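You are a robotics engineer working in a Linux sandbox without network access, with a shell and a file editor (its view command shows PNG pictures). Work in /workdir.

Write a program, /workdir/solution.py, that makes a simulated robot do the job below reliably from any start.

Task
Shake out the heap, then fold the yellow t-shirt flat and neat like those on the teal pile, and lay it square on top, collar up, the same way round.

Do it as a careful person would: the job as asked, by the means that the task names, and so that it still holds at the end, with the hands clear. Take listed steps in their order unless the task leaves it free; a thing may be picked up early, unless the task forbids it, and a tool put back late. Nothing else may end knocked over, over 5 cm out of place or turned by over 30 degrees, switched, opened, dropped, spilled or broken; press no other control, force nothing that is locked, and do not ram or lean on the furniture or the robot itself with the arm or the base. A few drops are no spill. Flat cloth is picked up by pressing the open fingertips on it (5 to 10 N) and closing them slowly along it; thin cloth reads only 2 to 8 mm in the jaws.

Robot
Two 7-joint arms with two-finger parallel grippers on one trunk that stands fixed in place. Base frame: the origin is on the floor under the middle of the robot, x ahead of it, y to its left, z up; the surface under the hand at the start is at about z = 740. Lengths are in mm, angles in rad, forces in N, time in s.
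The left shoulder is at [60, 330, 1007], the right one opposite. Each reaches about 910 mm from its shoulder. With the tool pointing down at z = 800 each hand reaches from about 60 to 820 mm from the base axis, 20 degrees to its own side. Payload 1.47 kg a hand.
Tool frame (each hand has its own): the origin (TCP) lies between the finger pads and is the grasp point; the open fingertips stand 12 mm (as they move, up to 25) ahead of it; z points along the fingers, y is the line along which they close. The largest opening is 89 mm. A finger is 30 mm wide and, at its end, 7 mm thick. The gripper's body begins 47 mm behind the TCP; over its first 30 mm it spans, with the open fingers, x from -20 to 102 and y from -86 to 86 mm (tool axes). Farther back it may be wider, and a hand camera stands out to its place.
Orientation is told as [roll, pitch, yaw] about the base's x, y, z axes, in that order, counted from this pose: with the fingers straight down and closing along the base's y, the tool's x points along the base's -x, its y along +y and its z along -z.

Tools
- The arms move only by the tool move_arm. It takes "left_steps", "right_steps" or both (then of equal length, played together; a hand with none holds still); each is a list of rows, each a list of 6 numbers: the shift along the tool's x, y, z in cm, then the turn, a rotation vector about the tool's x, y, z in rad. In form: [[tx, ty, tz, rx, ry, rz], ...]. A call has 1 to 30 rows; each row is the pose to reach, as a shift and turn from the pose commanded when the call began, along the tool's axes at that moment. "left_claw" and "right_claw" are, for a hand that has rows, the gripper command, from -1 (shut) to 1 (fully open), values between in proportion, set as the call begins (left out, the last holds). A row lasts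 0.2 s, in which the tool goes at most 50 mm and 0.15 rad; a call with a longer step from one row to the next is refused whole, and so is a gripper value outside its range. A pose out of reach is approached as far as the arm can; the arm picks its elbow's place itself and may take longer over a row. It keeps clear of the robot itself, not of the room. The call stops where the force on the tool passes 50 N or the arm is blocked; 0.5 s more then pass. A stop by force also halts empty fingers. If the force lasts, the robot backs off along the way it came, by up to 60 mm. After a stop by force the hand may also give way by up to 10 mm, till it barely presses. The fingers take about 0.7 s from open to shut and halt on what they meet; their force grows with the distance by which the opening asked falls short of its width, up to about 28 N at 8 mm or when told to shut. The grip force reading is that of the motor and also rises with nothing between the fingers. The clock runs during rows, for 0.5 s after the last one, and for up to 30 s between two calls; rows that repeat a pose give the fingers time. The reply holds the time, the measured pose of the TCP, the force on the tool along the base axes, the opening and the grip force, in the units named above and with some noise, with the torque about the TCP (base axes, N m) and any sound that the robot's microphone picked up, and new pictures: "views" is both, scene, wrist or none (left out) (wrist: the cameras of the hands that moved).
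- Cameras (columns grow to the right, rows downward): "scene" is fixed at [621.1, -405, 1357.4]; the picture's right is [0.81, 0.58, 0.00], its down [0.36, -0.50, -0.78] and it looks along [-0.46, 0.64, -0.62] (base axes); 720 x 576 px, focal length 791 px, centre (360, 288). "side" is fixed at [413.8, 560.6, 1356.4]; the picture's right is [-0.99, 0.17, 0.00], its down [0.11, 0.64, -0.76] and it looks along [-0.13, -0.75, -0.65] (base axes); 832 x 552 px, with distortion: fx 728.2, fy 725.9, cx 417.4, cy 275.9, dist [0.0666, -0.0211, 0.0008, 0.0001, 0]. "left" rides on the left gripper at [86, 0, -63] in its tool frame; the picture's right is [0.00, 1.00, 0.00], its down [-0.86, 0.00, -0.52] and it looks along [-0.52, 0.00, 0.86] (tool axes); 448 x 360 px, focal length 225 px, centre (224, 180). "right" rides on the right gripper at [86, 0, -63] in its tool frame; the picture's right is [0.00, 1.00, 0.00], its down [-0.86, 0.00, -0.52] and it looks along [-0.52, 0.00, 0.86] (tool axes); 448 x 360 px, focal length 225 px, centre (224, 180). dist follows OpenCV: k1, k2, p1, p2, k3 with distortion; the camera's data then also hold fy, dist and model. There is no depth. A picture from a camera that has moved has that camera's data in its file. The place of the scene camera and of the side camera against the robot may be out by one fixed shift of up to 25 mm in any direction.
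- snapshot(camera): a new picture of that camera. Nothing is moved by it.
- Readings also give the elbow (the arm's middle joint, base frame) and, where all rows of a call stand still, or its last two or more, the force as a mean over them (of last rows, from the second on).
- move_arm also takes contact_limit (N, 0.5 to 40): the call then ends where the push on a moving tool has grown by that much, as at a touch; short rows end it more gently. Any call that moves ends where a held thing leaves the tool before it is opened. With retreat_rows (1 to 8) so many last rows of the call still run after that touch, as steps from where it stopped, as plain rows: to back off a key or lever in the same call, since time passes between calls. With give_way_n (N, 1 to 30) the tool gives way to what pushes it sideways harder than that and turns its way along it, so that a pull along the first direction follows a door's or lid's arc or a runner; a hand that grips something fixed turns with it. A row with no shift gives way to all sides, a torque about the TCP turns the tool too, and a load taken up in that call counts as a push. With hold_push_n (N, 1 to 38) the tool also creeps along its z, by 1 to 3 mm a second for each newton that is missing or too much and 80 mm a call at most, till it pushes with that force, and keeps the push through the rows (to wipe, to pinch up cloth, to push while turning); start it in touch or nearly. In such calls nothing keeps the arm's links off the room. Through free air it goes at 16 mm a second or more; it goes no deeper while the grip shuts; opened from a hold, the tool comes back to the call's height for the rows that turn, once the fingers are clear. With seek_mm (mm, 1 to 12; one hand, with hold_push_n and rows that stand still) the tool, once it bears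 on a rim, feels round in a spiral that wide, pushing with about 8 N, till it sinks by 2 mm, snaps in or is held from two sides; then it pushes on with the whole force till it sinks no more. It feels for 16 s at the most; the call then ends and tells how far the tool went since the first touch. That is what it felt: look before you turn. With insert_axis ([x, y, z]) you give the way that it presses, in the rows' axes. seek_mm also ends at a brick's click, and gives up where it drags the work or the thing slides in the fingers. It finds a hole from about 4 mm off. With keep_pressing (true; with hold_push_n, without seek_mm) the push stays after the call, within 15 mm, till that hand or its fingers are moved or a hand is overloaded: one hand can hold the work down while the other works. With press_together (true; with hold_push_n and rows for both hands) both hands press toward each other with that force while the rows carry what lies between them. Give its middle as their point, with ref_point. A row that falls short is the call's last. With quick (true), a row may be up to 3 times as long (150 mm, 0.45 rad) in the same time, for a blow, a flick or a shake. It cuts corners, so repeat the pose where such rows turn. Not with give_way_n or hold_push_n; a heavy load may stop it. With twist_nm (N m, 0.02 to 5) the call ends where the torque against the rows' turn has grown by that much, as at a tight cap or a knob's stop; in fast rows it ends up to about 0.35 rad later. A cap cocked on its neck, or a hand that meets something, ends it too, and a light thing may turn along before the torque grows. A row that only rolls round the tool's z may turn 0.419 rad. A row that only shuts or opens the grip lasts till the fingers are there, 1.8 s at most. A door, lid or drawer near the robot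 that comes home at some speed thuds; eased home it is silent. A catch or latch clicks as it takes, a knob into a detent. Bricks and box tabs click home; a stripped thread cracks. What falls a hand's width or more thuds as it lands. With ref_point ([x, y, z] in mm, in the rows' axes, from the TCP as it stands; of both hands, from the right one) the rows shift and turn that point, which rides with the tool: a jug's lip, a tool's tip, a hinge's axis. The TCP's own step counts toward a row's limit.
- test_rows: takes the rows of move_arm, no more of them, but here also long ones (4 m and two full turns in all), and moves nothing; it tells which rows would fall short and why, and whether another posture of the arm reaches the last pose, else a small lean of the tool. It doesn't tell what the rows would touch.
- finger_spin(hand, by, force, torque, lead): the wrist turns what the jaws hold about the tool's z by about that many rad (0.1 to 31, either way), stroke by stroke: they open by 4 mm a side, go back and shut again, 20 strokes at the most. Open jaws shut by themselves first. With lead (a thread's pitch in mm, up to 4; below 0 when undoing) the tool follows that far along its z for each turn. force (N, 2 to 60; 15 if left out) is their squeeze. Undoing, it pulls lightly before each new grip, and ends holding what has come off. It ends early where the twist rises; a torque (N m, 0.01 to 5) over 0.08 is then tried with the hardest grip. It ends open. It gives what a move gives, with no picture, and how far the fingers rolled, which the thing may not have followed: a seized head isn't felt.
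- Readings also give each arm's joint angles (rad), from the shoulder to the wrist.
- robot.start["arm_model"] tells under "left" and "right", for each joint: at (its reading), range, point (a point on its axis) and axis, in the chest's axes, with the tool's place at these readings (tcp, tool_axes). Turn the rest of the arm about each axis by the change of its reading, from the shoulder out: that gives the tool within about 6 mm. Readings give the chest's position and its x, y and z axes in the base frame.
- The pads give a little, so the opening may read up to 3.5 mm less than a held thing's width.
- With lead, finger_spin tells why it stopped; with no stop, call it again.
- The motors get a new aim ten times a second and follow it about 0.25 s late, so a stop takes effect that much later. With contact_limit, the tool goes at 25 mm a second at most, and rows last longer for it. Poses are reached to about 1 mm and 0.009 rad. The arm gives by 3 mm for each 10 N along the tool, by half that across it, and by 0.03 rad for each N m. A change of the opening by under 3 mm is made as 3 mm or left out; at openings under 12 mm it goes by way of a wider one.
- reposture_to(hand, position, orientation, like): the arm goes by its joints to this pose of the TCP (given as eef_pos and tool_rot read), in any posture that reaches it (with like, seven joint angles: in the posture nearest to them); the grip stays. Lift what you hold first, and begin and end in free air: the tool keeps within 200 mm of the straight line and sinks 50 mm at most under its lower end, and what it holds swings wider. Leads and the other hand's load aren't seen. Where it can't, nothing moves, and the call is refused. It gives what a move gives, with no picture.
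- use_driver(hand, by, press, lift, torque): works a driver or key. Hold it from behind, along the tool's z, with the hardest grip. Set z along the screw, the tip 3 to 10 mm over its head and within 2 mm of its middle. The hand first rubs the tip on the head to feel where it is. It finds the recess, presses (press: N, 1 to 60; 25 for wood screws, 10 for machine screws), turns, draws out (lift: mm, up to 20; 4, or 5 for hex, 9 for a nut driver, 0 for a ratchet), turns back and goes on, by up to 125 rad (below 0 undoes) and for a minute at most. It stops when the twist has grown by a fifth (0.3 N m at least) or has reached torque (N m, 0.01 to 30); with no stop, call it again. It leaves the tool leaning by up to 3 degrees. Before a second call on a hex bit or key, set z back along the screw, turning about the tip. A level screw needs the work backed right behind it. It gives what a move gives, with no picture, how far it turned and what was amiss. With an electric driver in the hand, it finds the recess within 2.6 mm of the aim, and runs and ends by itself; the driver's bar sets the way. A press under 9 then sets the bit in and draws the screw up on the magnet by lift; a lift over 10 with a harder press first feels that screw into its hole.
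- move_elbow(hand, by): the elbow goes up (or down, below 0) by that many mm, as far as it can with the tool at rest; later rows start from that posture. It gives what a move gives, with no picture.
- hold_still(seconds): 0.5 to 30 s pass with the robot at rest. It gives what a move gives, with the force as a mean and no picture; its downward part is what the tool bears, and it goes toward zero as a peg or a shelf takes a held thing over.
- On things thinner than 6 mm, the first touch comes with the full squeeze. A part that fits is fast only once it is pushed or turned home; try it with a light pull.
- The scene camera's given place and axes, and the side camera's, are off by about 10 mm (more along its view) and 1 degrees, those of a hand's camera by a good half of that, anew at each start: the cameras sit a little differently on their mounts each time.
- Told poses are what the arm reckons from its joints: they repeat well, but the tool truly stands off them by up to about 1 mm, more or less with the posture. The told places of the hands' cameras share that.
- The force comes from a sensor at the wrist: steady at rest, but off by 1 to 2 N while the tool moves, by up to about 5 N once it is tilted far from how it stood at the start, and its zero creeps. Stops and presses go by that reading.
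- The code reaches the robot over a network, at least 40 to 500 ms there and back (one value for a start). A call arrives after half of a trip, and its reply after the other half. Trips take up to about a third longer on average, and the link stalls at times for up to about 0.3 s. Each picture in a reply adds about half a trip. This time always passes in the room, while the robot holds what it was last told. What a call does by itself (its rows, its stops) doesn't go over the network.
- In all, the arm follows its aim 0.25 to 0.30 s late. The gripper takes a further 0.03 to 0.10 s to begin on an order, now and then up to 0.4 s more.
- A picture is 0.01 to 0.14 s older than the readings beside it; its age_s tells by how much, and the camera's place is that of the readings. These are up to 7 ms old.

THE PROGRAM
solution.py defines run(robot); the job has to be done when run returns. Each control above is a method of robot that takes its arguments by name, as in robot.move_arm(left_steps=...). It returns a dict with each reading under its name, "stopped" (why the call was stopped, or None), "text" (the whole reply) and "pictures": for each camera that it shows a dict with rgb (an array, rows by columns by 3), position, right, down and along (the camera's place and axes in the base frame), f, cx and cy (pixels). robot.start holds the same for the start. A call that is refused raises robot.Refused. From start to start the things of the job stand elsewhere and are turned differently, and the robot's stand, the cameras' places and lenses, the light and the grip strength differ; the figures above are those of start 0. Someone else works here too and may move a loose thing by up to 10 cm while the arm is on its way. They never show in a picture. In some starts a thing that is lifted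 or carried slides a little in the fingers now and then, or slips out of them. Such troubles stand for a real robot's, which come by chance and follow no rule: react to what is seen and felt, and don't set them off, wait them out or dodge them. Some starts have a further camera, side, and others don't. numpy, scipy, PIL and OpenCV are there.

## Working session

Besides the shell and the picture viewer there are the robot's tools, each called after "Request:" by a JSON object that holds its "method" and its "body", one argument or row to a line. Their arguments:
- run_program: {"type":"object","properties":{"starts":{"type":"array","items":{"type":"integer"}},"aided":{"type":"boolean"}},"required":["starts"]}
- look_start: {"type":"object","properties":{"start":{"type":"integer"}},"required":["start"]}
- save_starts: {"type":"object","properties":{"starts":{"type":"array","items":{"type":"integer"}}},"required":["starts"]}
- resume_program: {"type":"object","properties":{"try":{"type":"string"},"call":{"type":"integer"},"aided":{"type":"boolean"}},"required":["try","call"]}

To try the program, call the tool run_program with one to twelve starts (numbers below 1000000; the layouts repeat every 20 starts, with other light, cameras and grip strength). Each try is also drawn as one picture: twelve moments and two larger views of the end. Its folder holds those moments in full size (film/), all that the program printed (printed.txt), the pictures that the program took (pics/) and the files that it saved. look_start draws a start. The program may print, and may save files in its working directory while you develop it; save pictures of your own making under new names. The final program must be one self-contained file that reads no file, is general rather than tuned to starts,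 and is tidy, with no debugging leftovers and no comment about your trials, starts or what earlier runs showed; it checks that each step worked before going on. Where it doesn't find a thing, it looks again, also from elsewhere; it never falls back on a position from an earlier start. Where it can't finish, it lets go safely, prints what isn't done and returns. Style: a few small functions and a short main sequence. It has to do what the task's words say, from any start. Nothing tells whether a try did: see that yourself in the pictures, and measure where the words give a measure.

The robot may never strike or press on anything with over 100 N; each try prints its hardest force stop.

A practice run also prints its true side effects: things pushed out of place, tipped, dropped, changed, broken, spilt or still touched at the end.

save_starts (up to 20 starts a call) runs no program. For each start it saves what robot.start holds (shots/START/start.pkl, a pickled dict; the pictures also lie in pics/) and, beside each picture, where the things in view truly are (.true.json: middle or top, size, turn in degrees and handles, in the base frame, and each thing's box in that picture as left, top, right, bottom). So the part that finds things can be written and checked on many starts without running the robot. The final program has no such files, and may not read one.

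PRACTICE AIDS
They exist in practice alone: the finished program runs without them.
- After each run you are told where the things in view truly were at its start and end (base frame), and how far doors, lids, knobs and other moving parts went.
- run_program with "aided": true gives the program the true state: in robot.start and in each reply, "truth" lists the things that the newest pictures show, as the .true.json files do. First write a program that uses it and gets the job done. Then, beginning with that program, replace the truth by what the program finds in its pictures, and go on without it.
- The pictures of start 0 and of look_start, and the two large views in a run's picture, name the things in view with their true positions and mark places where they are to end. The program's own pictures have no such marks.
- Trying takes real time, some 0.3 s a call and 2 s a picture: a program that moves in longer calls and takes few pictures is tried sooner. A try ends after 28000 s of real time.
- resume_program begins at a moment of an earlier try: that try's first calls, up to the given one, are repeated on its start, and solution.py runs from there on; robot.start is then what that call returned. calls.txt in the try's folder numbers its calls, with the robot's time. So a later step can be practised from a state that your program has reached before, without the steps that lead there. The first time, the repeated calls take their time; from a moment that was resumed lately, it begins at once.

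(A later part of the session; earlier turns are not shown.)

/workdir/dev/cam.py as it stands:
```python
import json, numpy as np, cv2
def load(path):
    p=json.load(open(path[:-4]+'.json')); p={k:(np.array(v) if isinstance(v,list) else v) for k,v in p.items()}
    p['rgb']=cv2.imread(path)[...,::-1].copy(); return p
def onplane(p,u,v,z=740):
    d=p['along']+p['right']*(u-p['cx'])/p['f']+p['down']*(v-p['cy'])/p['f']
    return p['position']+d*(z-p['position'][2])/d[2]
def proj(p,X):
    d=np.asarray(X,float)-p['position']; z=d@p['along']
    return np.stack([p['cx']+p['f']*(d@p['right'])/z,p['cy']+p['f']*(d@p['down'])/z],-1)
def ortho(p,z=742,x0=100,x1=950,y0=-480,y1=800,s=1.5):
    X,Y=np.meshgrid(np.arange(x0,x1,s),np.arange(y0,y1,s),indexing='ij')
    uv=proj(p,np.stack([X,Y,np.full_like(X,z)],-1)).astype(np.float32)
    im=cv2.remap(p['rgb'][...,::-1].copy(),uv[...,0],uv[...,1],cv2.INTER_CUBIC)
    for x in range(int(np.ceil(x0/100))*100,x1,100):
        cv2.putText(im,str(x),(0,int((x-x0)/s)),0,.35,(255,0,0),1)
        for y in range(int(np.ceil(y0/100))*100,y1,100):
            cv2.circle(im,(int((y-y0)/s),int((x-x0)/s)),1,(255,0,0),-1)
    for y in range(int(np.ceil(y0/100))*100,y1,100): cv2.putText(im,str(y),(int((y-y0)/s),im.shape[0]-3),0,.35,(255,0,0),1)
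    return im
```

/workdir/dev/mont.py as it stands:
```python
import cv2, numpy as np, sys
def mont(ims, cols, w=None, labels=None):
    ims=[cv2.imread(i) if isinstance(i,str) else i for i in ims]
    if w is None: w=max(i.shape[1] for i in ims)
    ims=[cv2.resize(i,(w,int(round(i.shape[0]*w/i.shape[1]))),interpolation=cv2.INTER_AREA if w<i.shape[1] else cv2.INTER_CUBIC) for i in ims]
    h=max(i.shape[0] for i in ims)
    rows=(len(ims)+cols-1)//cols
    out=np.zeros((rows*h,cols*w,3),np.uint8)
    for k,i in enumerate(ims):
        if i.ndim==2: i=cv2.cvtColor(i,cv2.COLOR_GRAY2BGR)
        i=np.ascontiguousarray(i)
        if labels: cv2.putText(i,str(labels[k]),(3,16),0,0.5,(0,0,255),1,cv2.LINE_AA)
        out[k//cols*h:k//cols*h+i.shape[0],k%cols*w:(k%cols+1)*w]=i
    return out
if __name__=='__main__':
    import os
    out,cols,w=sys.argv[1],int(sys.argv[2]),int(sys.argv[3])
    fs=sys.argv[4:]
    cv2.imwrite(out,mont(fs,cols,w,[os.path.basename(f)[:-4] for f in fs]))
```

```bash
cd /workdir; ls runs; ls runs/004_start0; cat runs/004_start0/log.txt | cut -c1-220
```

```text
002_start0
003_start0
003_start3
003_start5
003_start8
004_start0
004_start1
004_start10
004_start11
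004_start2
004_start3
004_start4
004_start5
004_start6
004_start7
004_start8
004_start9
calls.txt
film
film.png
full.txt
log.txt
pics
printed.txt
s002_heap_right.pkl
s009_trail_left.pkl
s018_trail_right.pkl
s025_hang_scene.pkl
s029_diag_right.pkl
s036_hang_scene.pkl
s040_sleeves_right.pkl
s047_hang_scene.pkl
s051_hems_right.pkl
solution.py
#1  t=2.4 wall=3 l:[ 401  449 1001] w88.8 F[0.2 0.4 0.4] r:[ 420    0 1100] w88.8 F[-0.8 -0.3  0.6]
#2 snap right heap own [[496, 46, 741], [424, 37, 741], [368, 139, 741], [472, -36, 741]] neck [333.0, 63.0, 745.0] open 0.2
tip [324.  54.] [0.70217939 0.71200008]
#3 over t=5.0 wall=14 l:[ 401  449 1000] w88.8 F[0.1 0.4 0.2] r:[337  68 773] w40.4 F[-0.5 -0.2  1.1]
#4 press t=7.1 wall=46 l:[ 401  449 1000] w88.8 F[-0.1  0.4  0.3] r:[339  70 768] w38.8 F[0.7 0.1 6.1]
#5 claw t=9.3 wall=80 l:[ 401  449 1000] w88.8 F[-0.2  0.2  0.1] r:[339  70 770] w7.6 F[1.3 0.9 7.3]
#6 lift t=13.3 wall=142 l:[399 451 999] w88.8 F[ 0.5 -0.1 -0.2] r:[ 431   50 1296] w6.8 F[ 0.3 -0.6 -1.6]
#7 shake t=14.9 wall=164 l:[399 451 999] w88.8 F[ 0.1 -0.1  0.5] r:[ 431   50 1296] w6.8 F[ 0.9 -0.8 -2.1]
#8 drag t=18.1 wall=202 l:[ 472   41 1052] w88.8 F[0.1 0.3 0.6] r:[ 430 -359  879] w6.4 F[ 0.2 -0.1  0.4]
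#9 snap left trail own [[518, -82, 742], [383, -218, 742], [390, -322, 771], [434, -226, 741]] neck [423.0, -355.0, 848.0] open 0.29
tip [530. -82.] [ 0.17168619 -0.98515169]
#10 over t=20.5 wall=233 l:[ 534 -102  772] w40.0 F[ 0.  -0.2  0.1] r:[ 430 -359  879] w6.4 F[0. 0. 0.]
#11 press t=22.1 wall=255 l:[ 534 -104  767] w40.4 F[ 0.2 -0.7  6.8] r:[ 430 -359  880] w6.4 F[0.1 0.1 0. ]
#12 claw t=28.3 wall=335 l:[ 534 -105  768] w3.6 F[ 0.5 -1.1  7.1] r:[ 430 -359  880] w6.4 F[0.1 0.1 0.1]
#13 claw t=29.9 wall=357 l:[ 534 -105  768] w3.6 F[ 0.4 -1.1  7.3] r:[ 430 -359  880] w88.8 F[0.1 0.  0.4]
#14 off t=31.0 wall=368 l:[ 534 -104  768] w3.6 F[ 0.6 -1.1  7.1] r:[ 430 -410  930] w88.8 F[0.  0.3 0.1]
#15 lift t=32.5 wall=381 l:[ 533 -102  829] w3.2 F[-0.5  0.5  0. ] r:[ 415 -430  967] w88.8 F[-0.2 -0.4  0.3] 
      !right hand out of reach, approached as far as the arm can: row 4 (row 4: joint 3, 7 at its end (1 is at the shoulder); short by 13.0 mm and 0.105 rad)
#16 shake t=33.4 wall=393 l:[ 536 -105  770] w3.2 F[ 0.  -0.4  2.7] r:[ 415 -430  966] w88.8 F[-0.5  0.1  0.1] 
      !stops so far: 1, the hardest at 50 N 
      !stopped in row 3 (left hand): the force on the tool passed its limit at 50 N (the readings are from after the stop); the commanded pose is now the measured one
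#17 drag t=36.6 wall=425 l:[ 441   42 1110] w3.2 F[-0.6  0.2 -0.8] r:[ 428 -317 1038] w88.8 F[-0.5  0.1  0.4] 
      !right hand out of reach, approached as far as the arm can: row 9 (row 9: joint 1, 3, 7 at its end (1 is at the shoulder); short by 6.0 mm and 0.035 rad) 
      !stops so far: 1, the hardest at 50 N
#18 snap right trail own [[440, 34, 1079], [379, 70, 856], [381, -63, 745], [385, 46, 758]] neck [455.0, -57.0, 752.0] open 0.14
tip [464. -80.] [0.04993762 0.99875234]
#19 over t=39.2 wall=448 l:[ 441   42 1109] w3.2 F[ 0.   0.2 -1.2] r:[465 -58 775] w40.0 F[-0.7 -0.3  6. ] 
      !stops so far: 1, the hardest at 50 N
#20 press t=40.8 wall=471 l:[ 441   42 1109] w3.2 F[ 0.   0.3 -1.4] r:[466 -59 773] w40.4 F[-0.9  1.3  8.8] 
      !stops so far: 1, the hardest at 50 N
#21 claw t=47.0 wall=571 l:[ 441   42 1109] w3.2 F[-0.3  0.6 -1.1] r:[465 -59 775] w6.4 F[-0.2  1.6  7.2] 
      !stops so far: 1, the hardest at 50 N
#22 lift2 t=50.4 wall=616 l:[ 600  210 1110] w3.2 F[ 0.4 -1.  -0.8] r:[ 602 -211 1106] w4.8 F[ 0.2  1.4 -0.7] 
      !stops so far: 1, the hardest at 50 N
#23 stretch t=52.0 wall=634 l:[ 600  225 1109] w3.2 F[ 0.  -2.6 -0.6] r:[ 601 -225 1106] w4.8 F[ 0.4  2.5 -0.7] 
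      !stops so far: 1, the hardest at 50 N 
      !stopped in row 4 (left hand): the force on the tool changed by as much as was asked; the commanded pose now lies on the row's line, as far along as the tool got
span 449.9100576781986
#24 shake t=53.9 wall=668 l:[ 620  222 1110] w3.2 F[-0.4 -1.5 -0.9] r:[ 619 -221 1110] w4.8 F[-0.2  2.2 -0.9] 
      !stops so far: 1, the hardest at 50 N
#25 snap scene hang own [[629, 224, 1079], [591, -8, 944], [583, -240, 1034], [653, -13, 861]] neck [644.0, -208.0, 1028.0] open 0.22
#26 lay t=57.4 wall=718 l:[254 222 776] w3.2 F[ 0.1 -1.8  0.2] r:[ 244 -221  775] w4.4 F[2.3 2.2 9. ] 
      !left hand out of reach, approached as far as the arm can: row 14 (row 14: the arm would meet the robot's body; short by 13.0 mm and 0.0 rad) 
      !stops so far: 1, the hardest at 50 N
#27 claw t=60.2 wall=761 l:[253 222 776] w44.8 F[-0.3  0.   0.1] r:[ 244 -219  777] w44.4 F[-0.4 -0.3  0.5] 
      !stops so far: 1, the hardest at 50 N
#28 look t=63.4 wall=777 l:[ 351  420 1000] w88.8 F[-0.4  0.6 -0.1] r:[ 462   -8 1105] w88.4 F[-0.2 -0.6  1.1] 
      !right hand out of reach, approached as far as the arm can: row 11 (row 11: the arm is stretched; short by 21.0 mm and 0.035 rad) 
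      !stops so far: 1, the hardest at 50 N
#29 snap right diag own [[250, 208, 742], [363, -4, 750], [187, -228, 755], [453, 8, 748]] neck [293.0, -201.0, 746.0] open 0.39
lobe [454.  -2.] sleeve [250. 206.]
#30 over t=66.7 wall=781 l:[260 212 867] w39.6 F[-0.3  0.2 -0.2] r:[435  -2 869] w40.0 F[-0.2 -0.5  0.3] 
      !left hand out of reach, approached as far as the arm can: row 12 (row 12: joint 1, 7 at its end (1 is at the shoulder); short by 11.0 mm and 0.035 rad) 
      !stops so far: 1, the hardest at 50 N
#31 press t=67.5 wall=783 l:[260 208 854] w39.6 F[0.  0.3 0.2] r:[436  -2 831] w40.0 F[ 0.4 -0.4  0.7] 
      !left hand out of reach, approached as far as the arm can: row 1 (row 1: joint 1, 7 at its end (1 is at the shoulder); short by 23.0 mm and 0.017 rad) 
      !stops so far: 1, the hardest at 50 N
#32 claw t=69.3 wall=785 l:[261 207 843] w0.0 F[-0.4  0.4  0.2] r:[436  -1 821] w0.0 F[-0.2  0.1  0.2] 
      !stops so far: 1, the hardest at 50 N
#33 lift2 t=72.6 wall=789 l:[ 598  176 1181] w0.0 F[-0.3  0.  -1.2] r:[ 600 -176 1180] w0.0 F[ 0.2 -0.1 -0.4] 
      !stops so far: 1, the hardest at 50 N
#34 stretch t=76.3 wall=793 l:[ 598  250 1181] w0.0 F[ 0.   0.2 -0.8] r:[ 600 -250 1179] w0.0 F[ 0.5  0.1 -0.4] 
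      !stops so far: 1, the hardest at 50 N
span 500.10764841181947
#35 shake t=79.0 wall=797 l:[ 620  248 1180] w0.0 F[-0.1  0.5 -0.6] r:[ 620 -247 1180] w0.0 F[ 0.5  0.  -0.4] 
      !stops so far: 1, the hardest at 50 N
#36 snap scene hang own [[250, 208, 742], [363, -4, 750], [187, -228, 755], [453, 8, 748]] neck [293.0, -201.0, 746.0] open 0.39
#37 lay t=84.2 wall=806 l:[295 244 792] w0.0 F[-0.6  0.   0. ] r:[ 276 -245  786] w0.0 F[ 0.  -0.2  0.1] 
      !left hand out of reach, approached as far as the arm can: row 16 (row 16: joint 1, 7 at its end (1 is at the shoulder); short by 20.0 mm and 0.017 rad) 
      !stops so far: 1, the hardest at 50 N
#38 claw t=85.7 wall=809 l:[295 244 792] w44.4 F[-0.7  0.   0. ] r:[ 276 -245  786] w44.0 F[ 0.  -0.2  0. ] 
      !stops so far: 1, the hardest at 50 N
#39 look t=89.2 wall=815 l:[ 350  421 1000] w88.4 F[-0.1  0.4 -0.4] r:[ 453  -20 1108] w88.8 F[-1.2 -0.2  0.7] 
      !right hand out of reach, approached as far as the arm can: row 14 (row 14: joint 1 at its end (1 is at the shoulder); short by 35.0 mm and 0.14 rad) 
      !stops so far: 1, the hardest at 50 N
#40 snap right sleeves own [[250, 208, 742], [363, -4, 750], [187, -228, 755], [453, 8, 748]] neck [293.0, -201.0, 746.0] open 0.39
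hems [454.  12.] [ 346. -192.]
#41 over t=92.7 wall=823 l:[436   3 772] w40.0 F[-0.4  0.3 -0.5] r:[ 333 -177  772] w40.4 F[0.1 0.2 0.4] 
      !stops so far: 1, the hardest at 50 N
#42 press t=94.9 wall=843 l:[437   2 766] w40.0 F[-0.5 -0.3  5.7] r:[ 334 -176  768] w38.8 F[-0.7 -0.4  7.3] 
      !stops so far: 1, the hardest at 50 N
#43 claw t=101.1 wall=913 l:[437   2 767] w3.2 F[-1.5 -0.7  5.6] r:[ 334 -176  769] w4.4 F[-0.6 -0.5  7.2] 
      !stops so far: 1, the hardest at 50 N
#44 lift2 t=104.5 wall=945 l:[ 603  115 1216] w3.2 F[26.1  1.6  1.4] r:[ 600  -83 1222] w4.0 F[-26.   -1.5  -3.9] 
      !stops so far: 1, the hardest at 50 N
#45 stretch t=105.5 wall=952 l:[ 604  116 1216] w3.2 F[ 0.7  0.  -1.1] r:[ 601  -81 1223] w4.0 F[ 0.   0.5 -1.1] 
      !stops so far: 1, the hardest at 50 N 
      !stopped in row 2 (left hand): the force on the tool changed by as much as was asked (hand on the other arm); the commanded pose now lies on the row's line, as far along as the tool got
span 197.4204396712762
#46 shake t=108.5 wall=977 l:[ 622  121 1221] w2.8 F[19.1  2.3  4.1] r:[ 616  -71 1217] w4.0 F[-19.1  -2.1  -5.7] 
      !stops so far: 1, the hardest at 50 N
#47 snap scene hang own [[685, 182, 870], [705, -23, 769], [746, -62, 959], [632, 128, 1206]] neck [651.0, -84.0, 1185.0] open 0.21
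#48 lay t=113.1 wall=1025 l:[258 135 768] w2.8 F[11.1  1.8 13.2] r:[229 -58 780] w4.0 F[-9.4 -1.3 -5. ] 
      !stops so far: 1, the hardest at 50 N
#49 claw t=115.7 wall=1049 l:[253 135 764] w45.2 F[ 3.2 -1.   6.3] r:[226 -59 777] w44.0 F[-3.8  0.9 -1.7] 
      !right hand out of reach, approached as far as the arm can: row 1 (row 1: the arm can't take that pose from this posture; short by 0.0 mm and 0.07 rad) 
      !stops so far: 1, the hardest at 50 N
#50 look t=121.0 wall=1070 l:[ 352  418 1000] w88.4 F[-0.5  0.3 -0.3] r:[ 464   -6 1120] w88.8 F[-0.4 -0.2  0.5] 
      !right hand out of reach, approached as far as the arm can: row 14 (row 14: the arm is stretched; short by 23.0 mm and 0.087 rad) 
      !stops so far: 1, the hardest at 50 N
#51 snap right hems own [[570, 161, 748], [625, -49, 747], [465, -142, 741], [260, 152, 754]] neck [235.0, -91.0, 743.0] open 0.72
```

```bash
cd /workdir; cat > dev/vw.py <<'E'
import sys, glob, pickle, os, numpy as np, cv2
sys.path.insert(0,'/workdir/dev')
from mont import mont
from cam import ortho, proj
def oview(f,s=2.0,x0=150,x1=750,y0=-380,y1=380,z=743,marks=True):
    p=pickle.load(open(f,'rb')) if isinstance(f,str) else f
    im=ortho(p,z,x0,x1,y0,y1,s)
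    for t in (p.get('truth') or []):
        if 'yellow' in t['name'] and marks:
            for n,q in zip('HhSsN',t['own_corners']+[t['neck']]):
                c=(int((q[1]-y0)/s),int((q[0]-x0)/s)); cv2.circle(im,c,2,(0,0,255),-1); cv2.putText(im,n,(c[0]+3,c[1]),0,.45,(0,0,200),1)
    return im
if __name__=='__main__':
    run,pat,cols,w=sys.argv[1],sys.argv[2],int(sys.argv[3]),int(sys.argv[4])
    ds=sorted(glob.glob(f'/workdir/runs/{run}_*'),key=lambda d:int(d.split('start')[-1].split('_')[0]))
    ims=[];lab=[]
    for d in ds:
        for pt in pat.split(','):
            fs=sorted(glob.glob(f'{d}/s*_{pt}_*.pkl'))
            for f in fs: ims.append(oview(f)); lab.append(d.split('start')[-1]+' '+os.path.basename(f)[1:-4])
            if not fs and len(sys.argv)<6: ims.append(np.zeros((300,380,3),np.uint8)); lab.append('')
    cv2.imwrite('/workdir/view/a.jpg',mont(ims,cols,w,lab))
E
python3 dev/vw.py 004 diag,sleeves,hems 6 330; cat runs/004*/log.txt | grep '!' | grep -v 'stops so far' | sed -E 's/row [0-9]+//g; s/short by.*//' | sort | uniq -c | sort -rn | cut -c1-200; grep span runs/004*/log.txt | awk '{printf "%s %d; ", $1,$2}' | sed 's/runs.004_//g; s/.log.txt:span//g'
```

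```text
     26       !right hand out of reach, approached as far as the arm can:  (: the arm is stretched; 
     13       !stopped in  (left hand): the force on the tool changed by as much as was asked; the commanded pose now lies on the row's line, as far along as the tool got
     10       !stopped in  (right hand): the force on the tool changed by as much as was asked; the commanded pose now lies on the row's line, as far along as the tool got
     10       !right hand out of reach, approached as far as the arm can:  (: joint 1 at its end (1 is at the shoulder); 
      8       !stopped in  (left hand): the force on the tool changed by as much as was asked (hand on the other arm); the commanded pose now lies on the row's line, as far along as the tool got
      7       !right hand out of reach, approached as far as the arm can:  (: the arm would meet the robot's body; 
      5       !left hand out of reach, approached as far as the arm can:  (: joint 1, 7 at its end (1 is at the shoulder); 
      3       !stopped in  (left hand): the force on the tool passed its limit at 50 N (the readings are from after the stop); the commanded pose is now the measured one
      2       !stopped in  (right hand): the held thing left the tool; the commanded pose is now the measured one
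      2       !right hand out of reach, approached as far as the arm can:  (: the arm can't take that pose from this posture; 
      2       !right hand out of reach, approached as far as the arm can:  (: joint 3, 7 at its end (1 is at the shoulder); 
      2       !right hand out of reach, approached as far as the arm can:  (: joint 1, 3, 7 at its end (1 is at the shoulder); 
      1       !stopped in  (right hand): the force on the tool changed by as much as was asked (hand on the other arm); the commanded pose now lies on the row's line, as far along as the tool got
      1       !stopped in  (right hand): the arm was blocked (arm near the robot's body); the commanded pose is now the measured one
      1       !stopped in  (left hand): the force on the tool passed its limit at 50 N (the readings are from after the stop) (hand on the other arm); the commanded pose is now the measured one
      1       !left hand out of reach, approached as far as the arm can:  (: the arm would meet the robot's body; 
      1       !left hand out of reach, approached as far as the arm can:  (: joint 1 at its end (1 is at the shoulder); 
start0 449; start0 500; start0 197; start1 455; start1 352; start1 211; start10 456; start10 363; start10 208; start11 408; start11 362; start11 195; start2 471; start2 346; start3 452; start3 415; start3 194; start4 435; start4 351; start4 212; start5 428; start5 375; start5 304; start6 388; start6 475; start6 202; start7 446; start7 470; start7 213; start8 475; start8 359; start8 212; start9 446; start9 499; start9 350; 
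```

View /workdir/view/a.jpg

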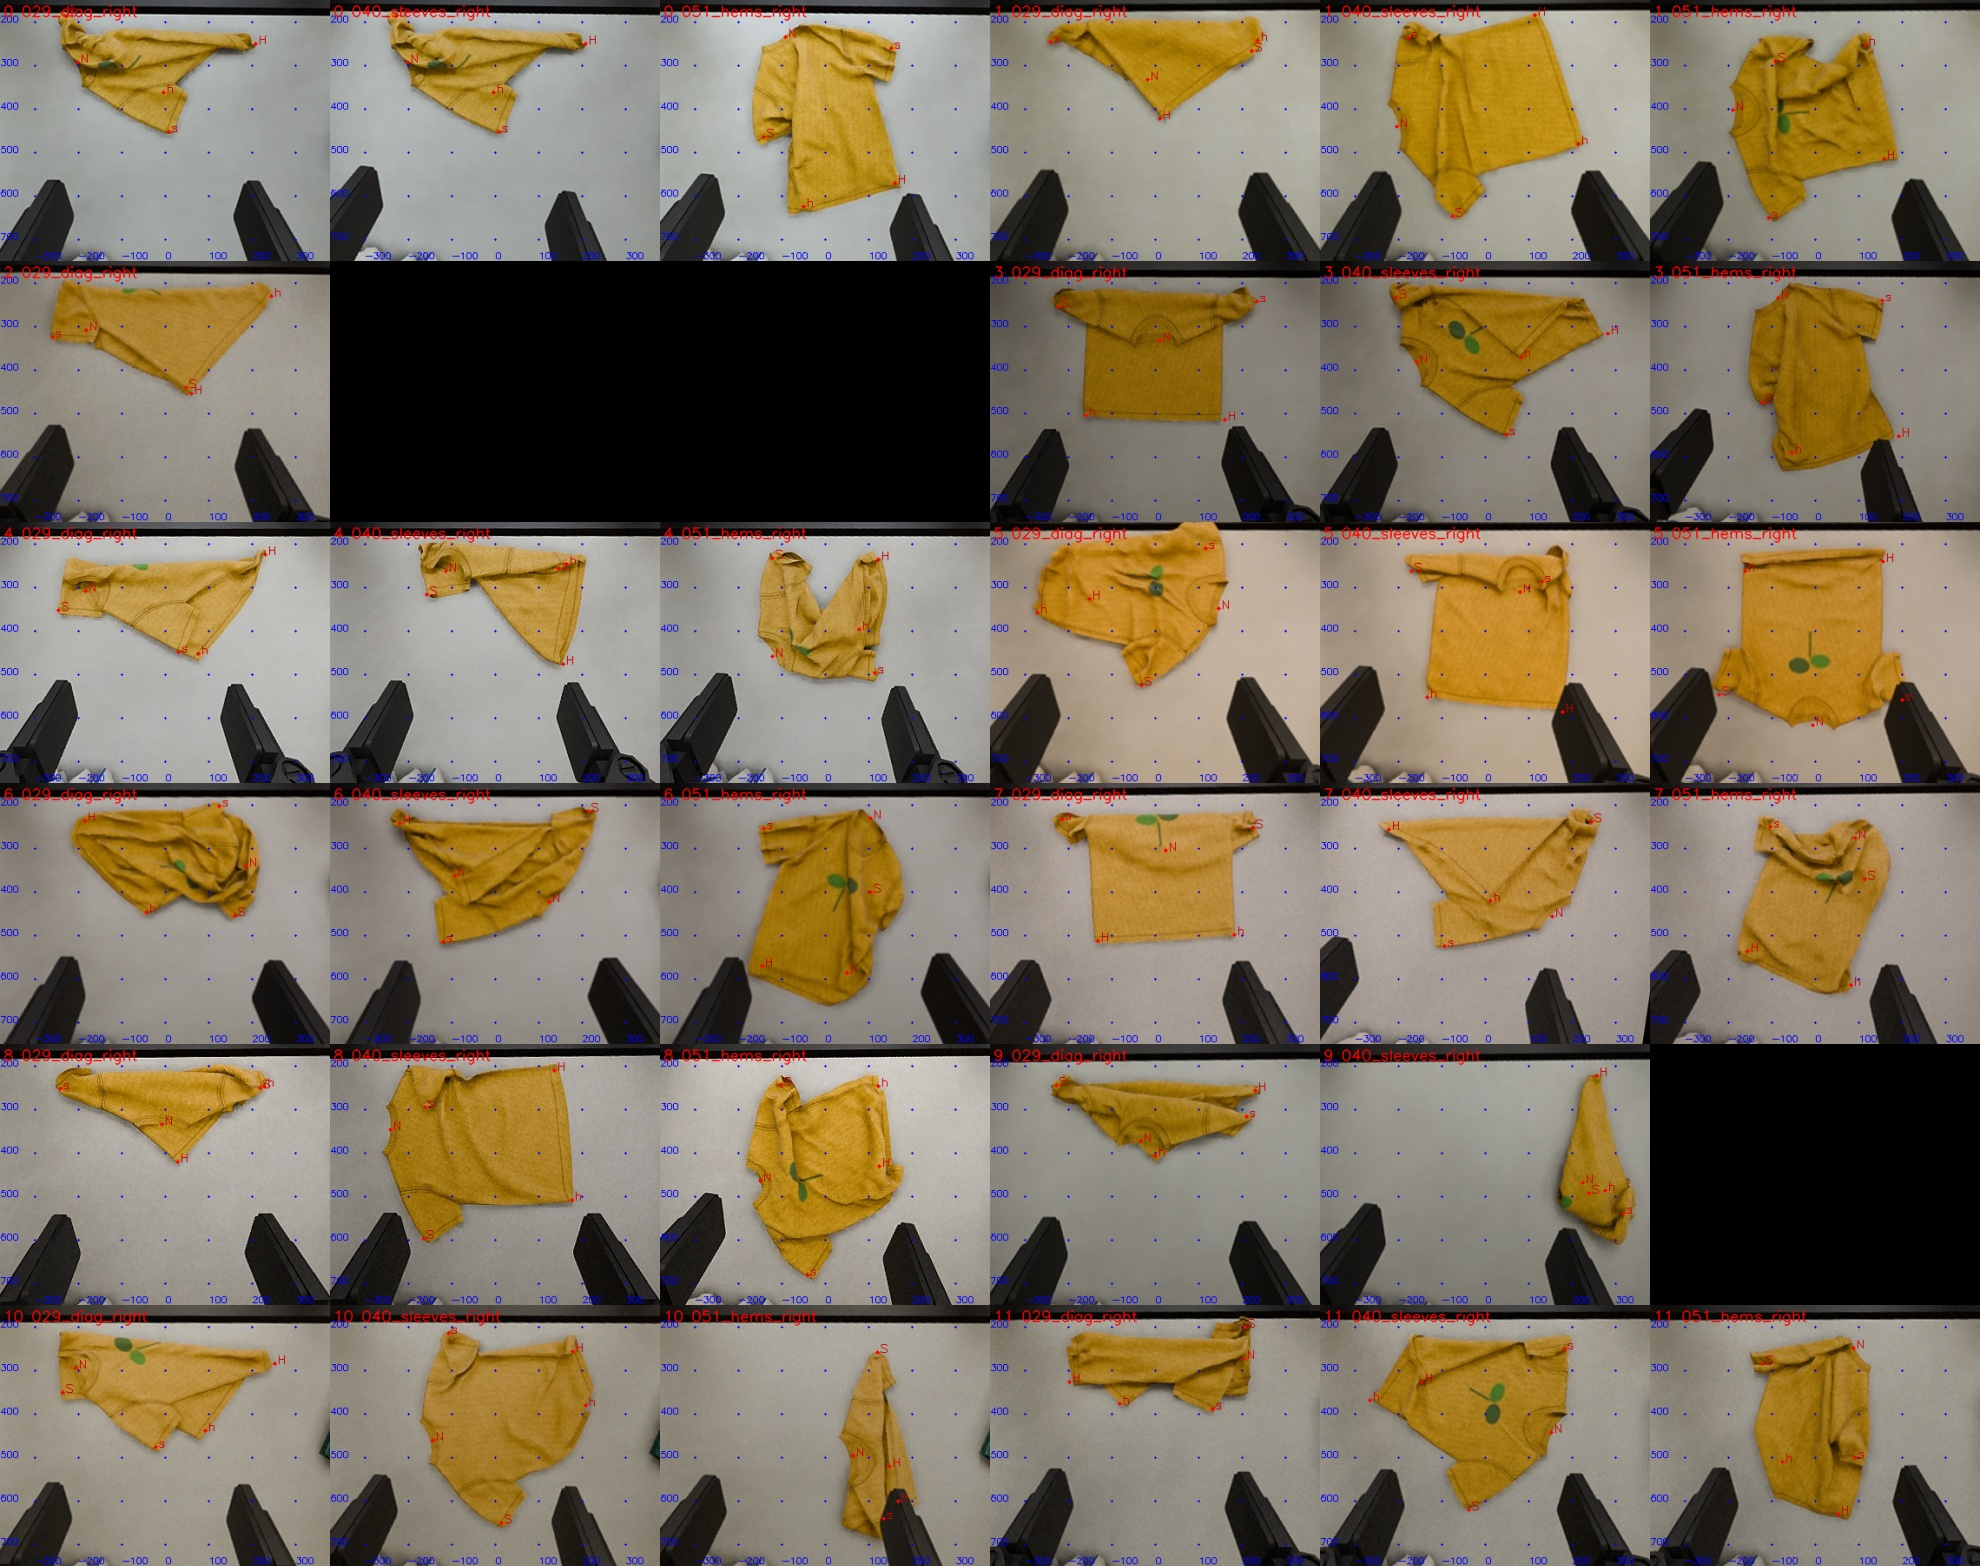

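```bash
cd /workdir; cat > dev/jl.py <<'E'
import sys,re,json
def parse(d):
    out=[]
    for blk in re.split(r'^#',open(d+'/full.txt').read(),flags=re.M)[1:]:
        L=blk.split('\n'); r={'tag':L[0],'odd':[]}
        for l in L[1:]:
            k,_,v=l.partition(': ')
            try: r[k]=json.loads(v)
            except Exception:
                if l and 'stops so far' not in l: r['odd'].append(l)
        out.append(r)
    return out
if __name__=='__main__':
    import numpy as np
    np.set_printoptions(precision=2,suppress=True,linewidth=200)
    h=sys.argv[2]; last=None
    for r in parse(sys.argv[1]):
        p=np.array(r[h+'_eef_pos'])
        if last is not None and np.linalg.norm(p-last)<15 and not r['odd']: continue
        last=p
        print(r['tag'][:10].ljust(10),p.astype(int),np.degrees(r[h+'_tool_rot']).astype(int),np.array(r[h+'_joint angles']),np.array(r[h+'_elbow']).astype(int),[re.sub(r'.*\(row \d+: ','',o)[:30] for o in r['odd'] if h in o])
E
python3 dev/jl.py runs/004_start0 right; python3 dev/jl.py runs/004_start0 left;  python3 dev/jl.py runs/004_start3 right
python3 - <<'E'
import sys; sys.path.insert(0,'/workdir/dev')
from vw import *
fs=['004_start1/s029_diag','004_start5/s051_hems','004_start4/s029_diag','004_start8/s040_sleeves','004_start3/s029_diag','004_start7/s040_sleeves']
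cv2.imwrite('/workdir/view/a.jpg',mont([oview('/workdir/runs/'+f+'_right.pkl',.9,170,680,-290,290,marks=False) for f in fs],3))
E
```

```text
1          [ 419    0 1099] [ 0 30  0] [ 1.06  0.62 -0.9   0.98  0.7   2.23 -2.7 ] [ 191 -177 1226] []
3 over     [337  68 772] [  0   0 -44] [ 1.93  0.67 -1.01  2.13  0.82  0.81 -1.96] [  29 -124 1219] []
6 lift     [ 431   50 1295] [ 54   0 -44] [ 2.73  0.64 -2.34  1.87  0.91  0.88 -2.14] [ -59 -238 1264] []
8 drag     [ 430 -359  878] [  0   0 -44] [ 2.32  0.27 -2.41  2.52  0.24  0.83 -2.63] [  59 -276 1300] []
14 off     [ 430 -409  929] [  0   0 -44] [ 2.25  0.33 -2.5   2.42  0.24  1.   -2.77] [  50 -268 1298] []
15 lift    [ 415 -429  966] [  0   0 -21] [ 2.78  0.34 -3.06  2.38  0.02  1.1  -3.07] [  15 -308 1301] ['joint 3, 7 at its end (1 is at']
16 shake   [ 415 -429  966] [  0   0 -21] [ 2.78  0.34 -3.06  2.38  0.02  1.1  -3.06] [  16 -308 1301] []
17 drag    [ 427 -317 1037] [ 0 12 -3] [ 3.05  0.18 -3.03  2.    0.02  1.54 -3.06] [  58 -324 1305] ['joint 1, 3, 7 at its end (1 is']
19 over    [465 -58 774] [ 0  0 -2] [ 2.82 -0.61 -2.2   2.13 -0.73  0.76 -2.  ] [ 258 -351 1228] []
22 lift2   [ 601 -211 1106] [  1 -34  -3] [ 1.55 -0.41 -1.11  2.   -0.79  0.86 -2.33] [ 105 -424 1284] []
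23 stretch [ 601 -225 1106] [  1 -34  -2] [ 1.52 -0.44 -1.1   2.02 -0.8   0.86 -2.36] [ 101 -435 1283] []
24 shake   [ 619 -221 1110] [  1 -35  -3] [ 1.52 -0.31 -1.16  1.97 -0.67  0.79 -2.44] [ 105 -402 1291] []
26 lay     [ 243 -220  775] [ 0  0 -3] [ 1.14 -0.62 -0.93  3.1  -0.89  0.64 -2.  ] [  37 -479 1263] []
28 look    [ 461   -8 1105] [ 0 30  0] [ 0.72  0.87 -0.82  0.44  0.91  2.42 -2.6 ] [ 270 -195 1168] ['the arm is stretched; short by']
30 over    [434  -2 869] [ -2   1 -87] [ 1.87  0.71 -1.36  2.    0.83  1.14 -1.47] [  50 -123 1221] []
31 press   [436  -2 831] [ -1   0 -90] [ 1.82  0.76 -1.27  2.03  0.89  1.07 -1.46] [  54 -112 1209] []
33 lift2   [ 599 -175 1180] [ 35   0 -90] [ 1.97  0.55 -1.97  1.8   0.55  0.97 -1.64] [  52 -186 1268] []
34 stretch [ 599 -250 1179] [ 35   0 -90] [ 2.    0.5  -2.1   1.87  0.56  0.94 -1.78] [  52 -203 1277] []
35 shake   [ 619 -246 1179] [ 34   0 -90] [ 1.93  0.41 -2.    1.8   0.46  0.92 -1.71] [  71 -223 1283] []
37 lay     [ 275 -245  785] [  0   0 -90] [ 1.06 -0.62 -0.95  3.03 -0.83  0.68 -0.65] [  27 -477 1264] []
39 look    [ 453  -20 1107] [-2 28 -8] [ 3.06 -0.93 -1.62  0.89 -0.52  2.17 -1.88] [ 298 -296 1181] ['joint 1 at its end (1 is at th']
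41 over    [ 332 -176  772] [  0   0 -90] [ 1.86 -0.44 -1.51  2.75 -0.87  0.6  -0.44] [ 146 -432 1273] []
44 lift2   [ 600  -82 1221] [ 36  -1 -85] [ 2.18 -0.05 -1.62  1.55 -0.4   1.03 -1.01] [ 113 -313 1300] []
45 stretch [ 601  -81 1222] [ 37  -1 -84] [ 2.13 -0.05 -1.58  1.56 -0.4   1.01 -1.02] [ 112 -314 1300] []
46 shake   [ 615  -71 1217] [ 36   0 -86] [ 1.63  0.2  -1.25  1.48 -0.04  1.01 -1.19] [ 105 -252 1291] []
48 lay     [229 -58 779] [  0   0 -91] [ 2.06 -0.16 -1.11  2.77 -0.31  0.48 -0.3 ] [ 112 -328 1300] []
49 claw    [225 -58 776] [  1  -1 -89] [ 2.05 -0.14 -1.07  2.77 -0.35  0.46 -0.28] [ 109 -324 1300] ["the arm can't take that pose f"]
50 look    [ 464   -6 1119] [ 0 29 -5] [ 0.43  0.82  0.34  0.41  0.14  2.31 -2.26] [ 279 -211 1170] ['the arm is stretched; short by']
1          [ 401  448 1000] [0 0 0] [ 0.93 -0.81 -0.95  2.28 -0.64  1.44 -2.89] [ -21  509 1231] []
8 drag     [ 471   40 1052] [ 0 30  0] [ 0.94  0.7  -0.88  1.    0.67  2.16 -2.85] [ 218  179 1210] []
10 over    [ 534 -101  772] [ 0  0 10] [ 1.32  1.05 -0.89  1.37  0.84  1.12 -2.65] [ 166   78 1123] []
15 lift    [ 532 -102  829] [0 0 9] [ 1.34  0.95 -0.92  1.37  0.77  1.19 -2.62] [ 159   89 1150] []
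16 shake   [ 535 -104  769] [0 0 9] [ 1.31  1.05 -0.87  1.36  0.83  1.1  -2.64] [ 168   77 1122] ['stopped in row 3 (left hand): ']
17 drag    [ 441   42 1109] [-22 -15  12] [ 2.66  0.59 -2.3   2.11  0.71  1.08 -2.84] [ -41  233 1269] []
22 lift2   [ 600  210 1109] [ -4 -34   7] [ 2.28  0.34 -2.13  2.05  0.27  0.68 -2.98] [  48  247 1292] []
23 stretch [ 599  224 1108] [ -4 -34   7] [ 2.29  0.34 -2.17  2.07  0.29  0.68 -3.03] [  46  248 1292] ['stopped in row 4 (left hand): ']
24 shake   [ 620  222 1110] [ -4 -34   8] [ 2.32  0.21 -2.17  2.    0.09  0.66 -2.88] [  70  277 1300] []
26 lay     [253 221 775] [0 0 6] [ 3.07  0.55 -2.29  3.08  0.78  0.59 -3.  ] [ -61  282 1275] ["the arm would meet the robot's"]
28 look    [ 351  420 1000] [ 0  0 44] [ 2.37  0.65 -2.77  2.47  0.23  1.29 -2.89] [ -25  219 1270] []
30 over    [259 211 866] [0 0 0] [ 3.07  0.91 -2.47  2.93  0.58  1.08 -3.05] [-142  282 1220] ['joint 1, 7 at its end (1 is at']
31 press   [259 207 853] [0 0 0] [ 3.07  0.87 -2.43  2.95  0.61  1.03 -3.05] [-135  282 1227] ['joint 1, 7 at its end (1 is at']
33 lift2   [ 598  175 1181] [  0 -35   0] [ 2.55  0.22 -2.31  1.83  0.02  0.87 -2.88] [  58  282 1300] []
34 stretch [ 597  250 1181] [  0 -35   0] [ 2.66  0.25 -2.56  1.9   0.1   0.84 -3.07] [  46  289 1301] []
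35 shake   [ 619  247 1180] [  0 -34   0] [ 2.59  0.17 -2.48  1.82  0.03  0.85 -3.01] [  69  297 1303] []
37 lay     [295 244 792] [0 0 0] [ 3.08  0.43 -2.6   3.    0.4   0.56 -3.04] [ -19  297 1291] ['joint 1, 7 at its end (1 is at']
39 look    [349 421 999] [ 0  0 45] [ 2.45  0.64 -2.83  2.48  0.19  1.28 -2.85] [ -32  232 1272] []
41 over    [435   2 771] [ 0  0 90] [ 1.62  0.67 -0.95  2.08  0.78  0.81 -1.38] [  91  121 1216] []
44 lift2   [ 603  114 1216] [-32   0  95] [ 1.81  0.33 -1.6   1.5   0.14  1.12 -1.2 ] [  89  227 1284] []
45 stretch [ 603  116 1216] [-32   0  95] [ 1.82  0.33 -1.61  1.5   0.15  1.11 -1.21] [  88  227 1285] ['stopped in row 2 (left hand): ']
46 shake   [ 622  121 1220] [-33   1  93] [ 1.67  0.32 -1.49  1.46  0.16  1.09 -1.25] [ 103  230 1283] []
48 lay     [257 134 767] [ 0  0 88] [ 2.88  0.36 -1.91  2.89  0.77  0.48 -1.35] [ -11  260 1286] []
49 claw    [252 134 764] [-1  0 87] [ 2.9   0.36 -1.88  2.9   0.78  0.46 -1.34] [ -15  259 1286] []
50 look    [ 351  418 1000] [ 0  0 44] [ 2.4   0.65 -2.77  2.48  0.22  1.28 -2.88] [ -28  223 1270] []
1          [ 420    0 1100] [ 0 30  0] [ 0.55  0.48  0.04  1.02  0.31  2.08 -2.46] [ 214 -233 1242] []
3 over     [474 -37 770] [   0    0 -126] [ 0.81  0.44 -0.2   2.09  0.15  0.63 -0.42] [ 186 -212 1250] []
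6 lift     [ 430   48 1294] [  11   53 -120] [ 0.86 -0.38 -0.05  1.95 -0.07  0.61 -0.09] [  24 -377 1299] []
8 drag     [ 428 -360  881] [   0    0 -126] [ 0.62 -0.27 -0.69  2.52 -0.24  0.84 -0.83] [  47 -380 1299] []
14 off     [ 427 -411  930] [   0    0 -126] [ 0.58 -0.37 -0.75  2.42 -0.29  1.02 -0.91] [  21 -398 1294] []
15 lift    [ 401 -449  999] [0 0 0] [ 0.92 -0.82 -0.96  2.29 -0.65  1.44 -2.89] [ -21 -509 1230] []
17 drag    [ 470  -40 1050] [ 0 31  0] [ 0.96  0.71 -0.91  1.    0.68  2.17 -2.86] [ 216 -177 1208] []
19 over    [479 -43 771] [0 0 5] [ 1.18  0.52 -0.59  2.07  0.45  0.69 -2.96] [ 156 -172 1240] []
22 lift2   [ 599 -207 1106] [ -4 -34   7] [ 1.2  -0.24 -0.85  2.03 -0.55  0.76 -2.64] [  83 -379 1300] []
23 stretch [ 600 -225 1106] [ -4 -34   7] [ 1.18 -0.27 -0.85  2.05 -0.55  0.75 -2.67] [  79 -387 1299] ['stopped in row 4 (right hand):']
24 shake   [ 619 -222 1110] [ -4 -34   7] [ 1.21 -0.19 -0.92  1.99 -0.46  0.71 -2.73] [  89 -367 1301] []
26 lay     [ 240 -222  772] [0 0 5] [ 1.   -0.55 -0.75  3.12 -0.74  0.56 -2.25] [  25 -450 1277] []
28 look    [ 459   -9 1114] [ 0 29  0] [ 0.71  0.82 -0.7   0.47  0.8   2.4  -2.6 ] [ 264 -197 1177] ['the arm is stretched; short by']
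30 over    [ 235 -218  772] [ 0  0 -4] [ 1.05 -0.57 -0.78  3.12 -0.75  0.58 -2.03] [  29 -459 1273] []
33 lift2   [ 598 -173 1178] [  3 -34  -5] [ 1.31 -0.21 -0.86  1.8  -0.49  0.95 -2.46] [  91 -367 1300] []
34 stretch [ 597 -207 1177] [  3 -34  -5] [ 1.27 -0.27 -0.86  1.85 -0.52  0.94 -2.49] [  83 -385 1298] ['stopped in row 6 (right hand):']
35 shake   [ 620 -203 1180] [  3 -35  -6] [ 1.29 -0.16 -0.93  1.77 -0.41  0.91 -2.57] [  96 -358 1301] []
37 lay     [ 239 -207  772] [ 0  0 -4] [ 1.13 -0.52 -0.79  3.09 -0.73  0.56 -2.  ] [  45 -448 1279] []
39 look    [ 458   -9 1115] [ 0 29  0] [ 0.73  0.82 -0.78  0.48  0.85  2.4  -2.6 ] [ 262 -196 1178] ['the arm is stretched; short by']
41 over    [ 422 -130  771] [  0   0 -89] [ 1.49  0.35 -0.94  2.43  0.55  0.57 -1.47] [ 113 -204 1272] []
44 lift2   [ 593  -81 1216] [ 37  -1 -84] [ 1.61 -0.05 -1.05  1.6  -0.4   1.   -1.  ] [ 104 -317 1300] []
45 stretch [ 591  -80 1218] [ 37  -1 -85] [ 1.6  -0.05 -1.03  1.6  -0.41  1.02 -0.99] [ 105 -315 1301] ['stopped in row 2 (right hand):']
46 shake   [ 616  -70 1216] [ 36   0 -86] [ 1.45  0.13 -1.01  1.49 -0.16  1.   -1.12] [ 112 -269 1293] []
48 lay     [228 -54 783] [  0   0 -91] [ 1.76 -0.12 -0.77  2.77 -0.17  0.47 -0.4 ] [  94 -321 1301] []
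50 look    [ 463  -22 1108] [ 0 30 -9] [ 3.06 -0.92 -1.67  0.86 -0.47  2.15 -1.88] [ 300 -296 1180] ['joint 1 at its end (1 is at th']
```

View /workdir/view/a.jpg

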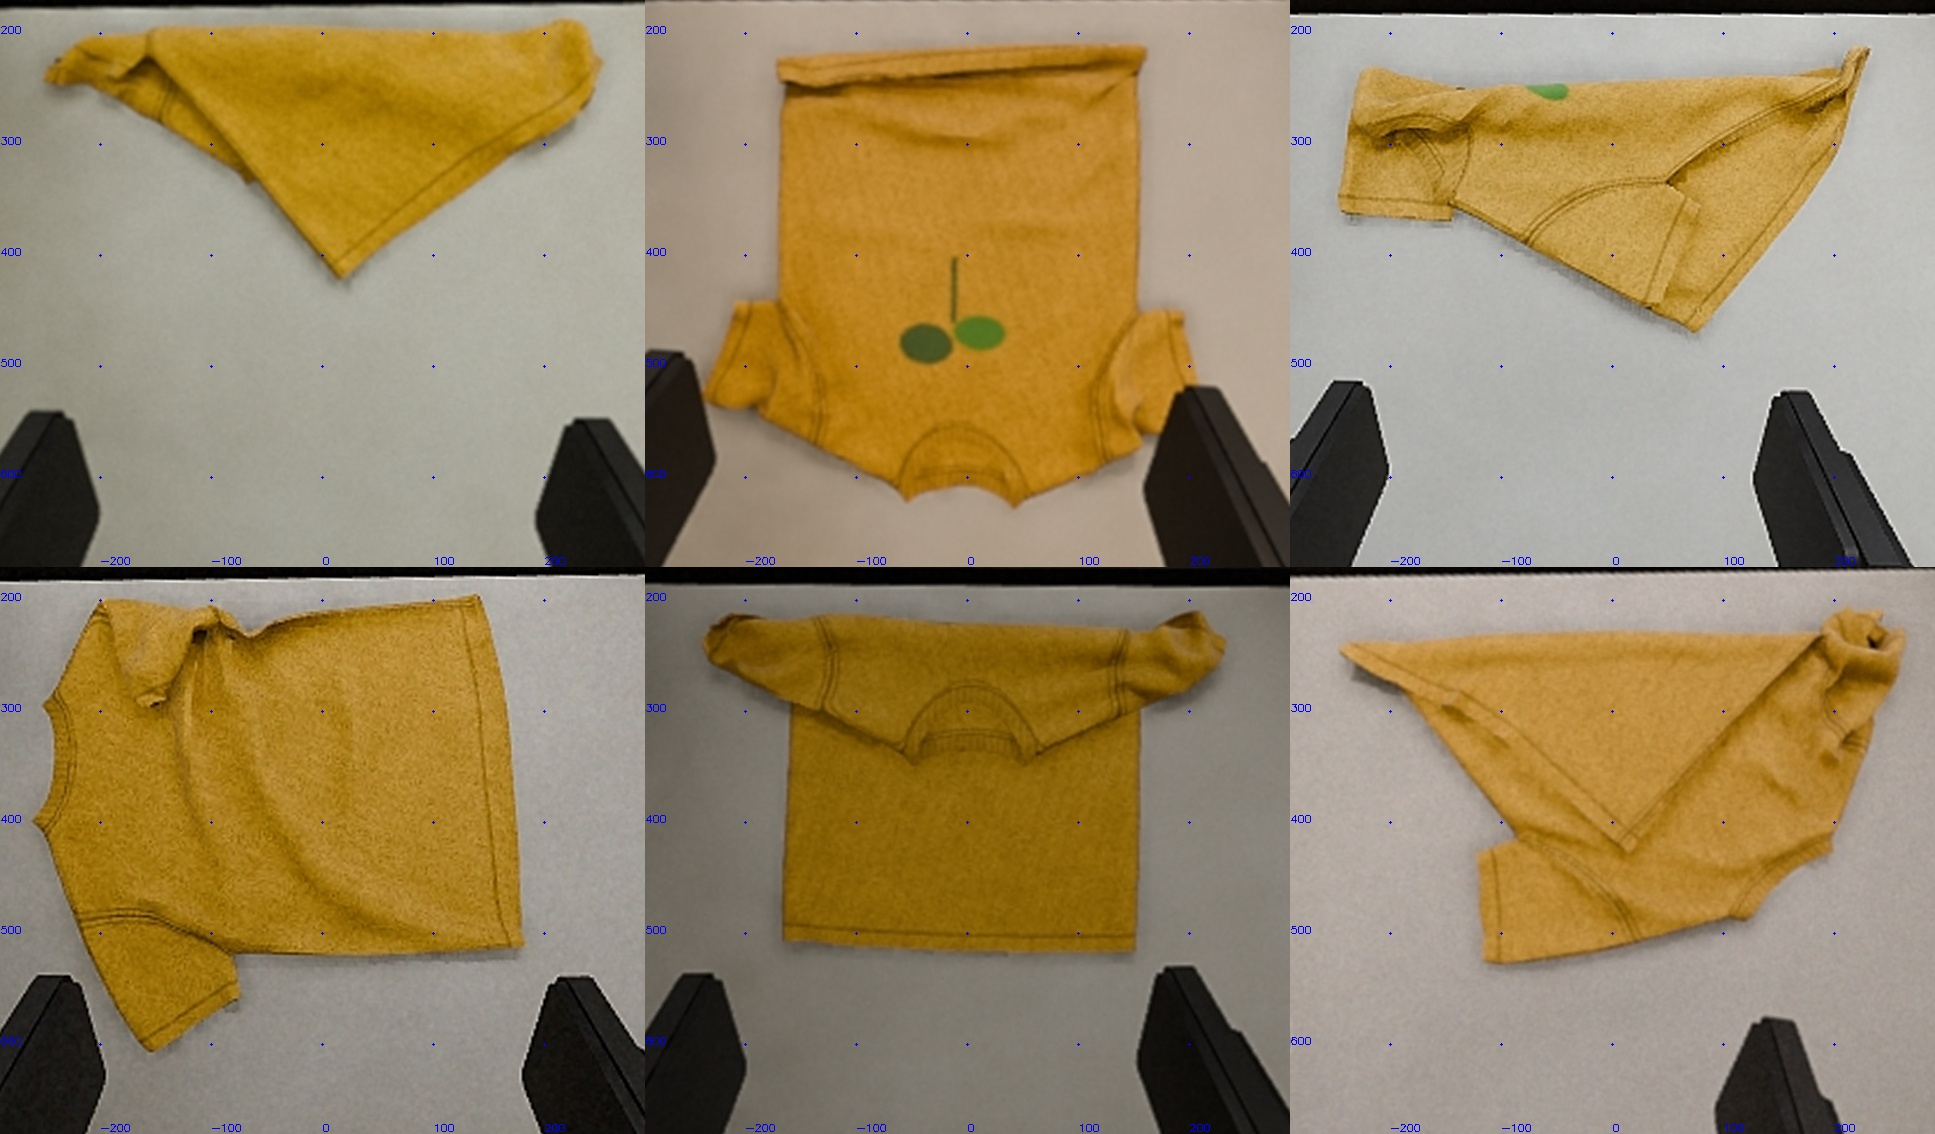

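```bash
cd /workdir; cat > dev/fing.py <<'E'
import sys; sys.path.insert(0,'/workdir/dev')
import pickle, numpy as np, cv2
from mont import mont
def tips(rgb):
    """outermost point of each open finger, to a fraction of a pixel"""
    k=4
    v=cv2.resize(cv2.GaussianBlur(rgb.max(2).astype(np.float32),(0,0),.6),None,fx=k,fy=k,interpolation=cv2.INTER_CUBIC)
    h,w=v.shape
    out=[]
    for s in (-1,1):
        half=v[h//2:, :w//2] if s<0 else v[h//2:, w//2:][:, ::-1]
        dark,light=np.percentile(half,5),np.percentile(half,65)
        m=cv2.morphologyEx((half<dark+.4*(light-dark)).astype(np.uint8),cv2.MORPH_OPEN,np.ones((25,25),np.uint8))
        n,lab,st,_=cv2.connectedComponentsWithStats(m)
        vv,uu=np.nonzero(lab==1+np.argmax(st[1:,4]))
        top=vv.min(); inner=uu.max()
        a=np.array([uu[vv<top+6*k].mean(),top,inner,vv[uu>inner-k].mean()])
        out.append(((a+[.5,h//2+.5,.5,h//2+.5])/k))
    return np.array(out)
if __name__=='__main__':
    np.set_printoptions(precision=1,suppress=True,linewidth=200)
    ims=[]
    for i in range(20):
        s=pickle.load(open(f'/workdir/shots/{i}/start.pkl','rb'))
        for c in ('left','right'):
            im=s['pictures'][c]['rgb']; t=tips(im)
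            if i<8: print(i,c,t.ravel())
            if i<3:
                g=(255*(im[200:,:,::-1]/255.)**.5).astype(np.uint8); ims.append(cv2.resize(g,None,fx=2,fy=2,interpolation=cv2.INTER_CUBIC))
    cv2.imwrite('/workdir/view/a.jpg',mont(ims,2))
E
python3 dev/fing.py
```

```text
0 left [107.8 237.6 133.6 285.   82.4 237.1 111.1 284.6]
0 right [106.6 246.6 129.1 287.2 117.1 248.4 138.6 288.5]
1 left [111.4 233.4 131.4 272.1 130.5 235.1 149.1 273.9]
1 right [112.3 235.6 135.4 277.2 102.5 235.9 126.1 278.8]
2 left [122.1 243.1 141.1 281.5 117.6 242.9 137.1 281.3]
2 right [110.  228.1 131.6 268.4 120.7 229.6 141.1 270.5]
3 left [104.6 222.1 126.9 263.7 125.5 222.4 145.4 264. ]
3 right [112.8 230.9 133.1 264.7 128.8 229.9 147.1 269.4]
4 left [111.4 231.6 132.9 272.7 121.3 229.6 140.6 270.5]
4 right [121.4 224.4 141.4 260.9 130.7 224.9 147.9 263.1]
5 left [115.5 232.4 136.9 273.7 111.7 229.9 133.1 271.1]
5 right [103.9 217.9 127.1 262.1 114.9 218.4 136.4 262.9]
6 left [120.9 241.4 140.4 280.3 114.5 239.4 134.6 278.5]
6 right [125.2 241.9 146.6 281.   93.7 241.1 118.1 282.7]
7 left [121.2 216.9 143.1 262.1  92.3 216.1 117.9 261.6]
7 right [ 93.4 243.6 118.6 285.7 121.6 241.6 142.4 283.8]
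```

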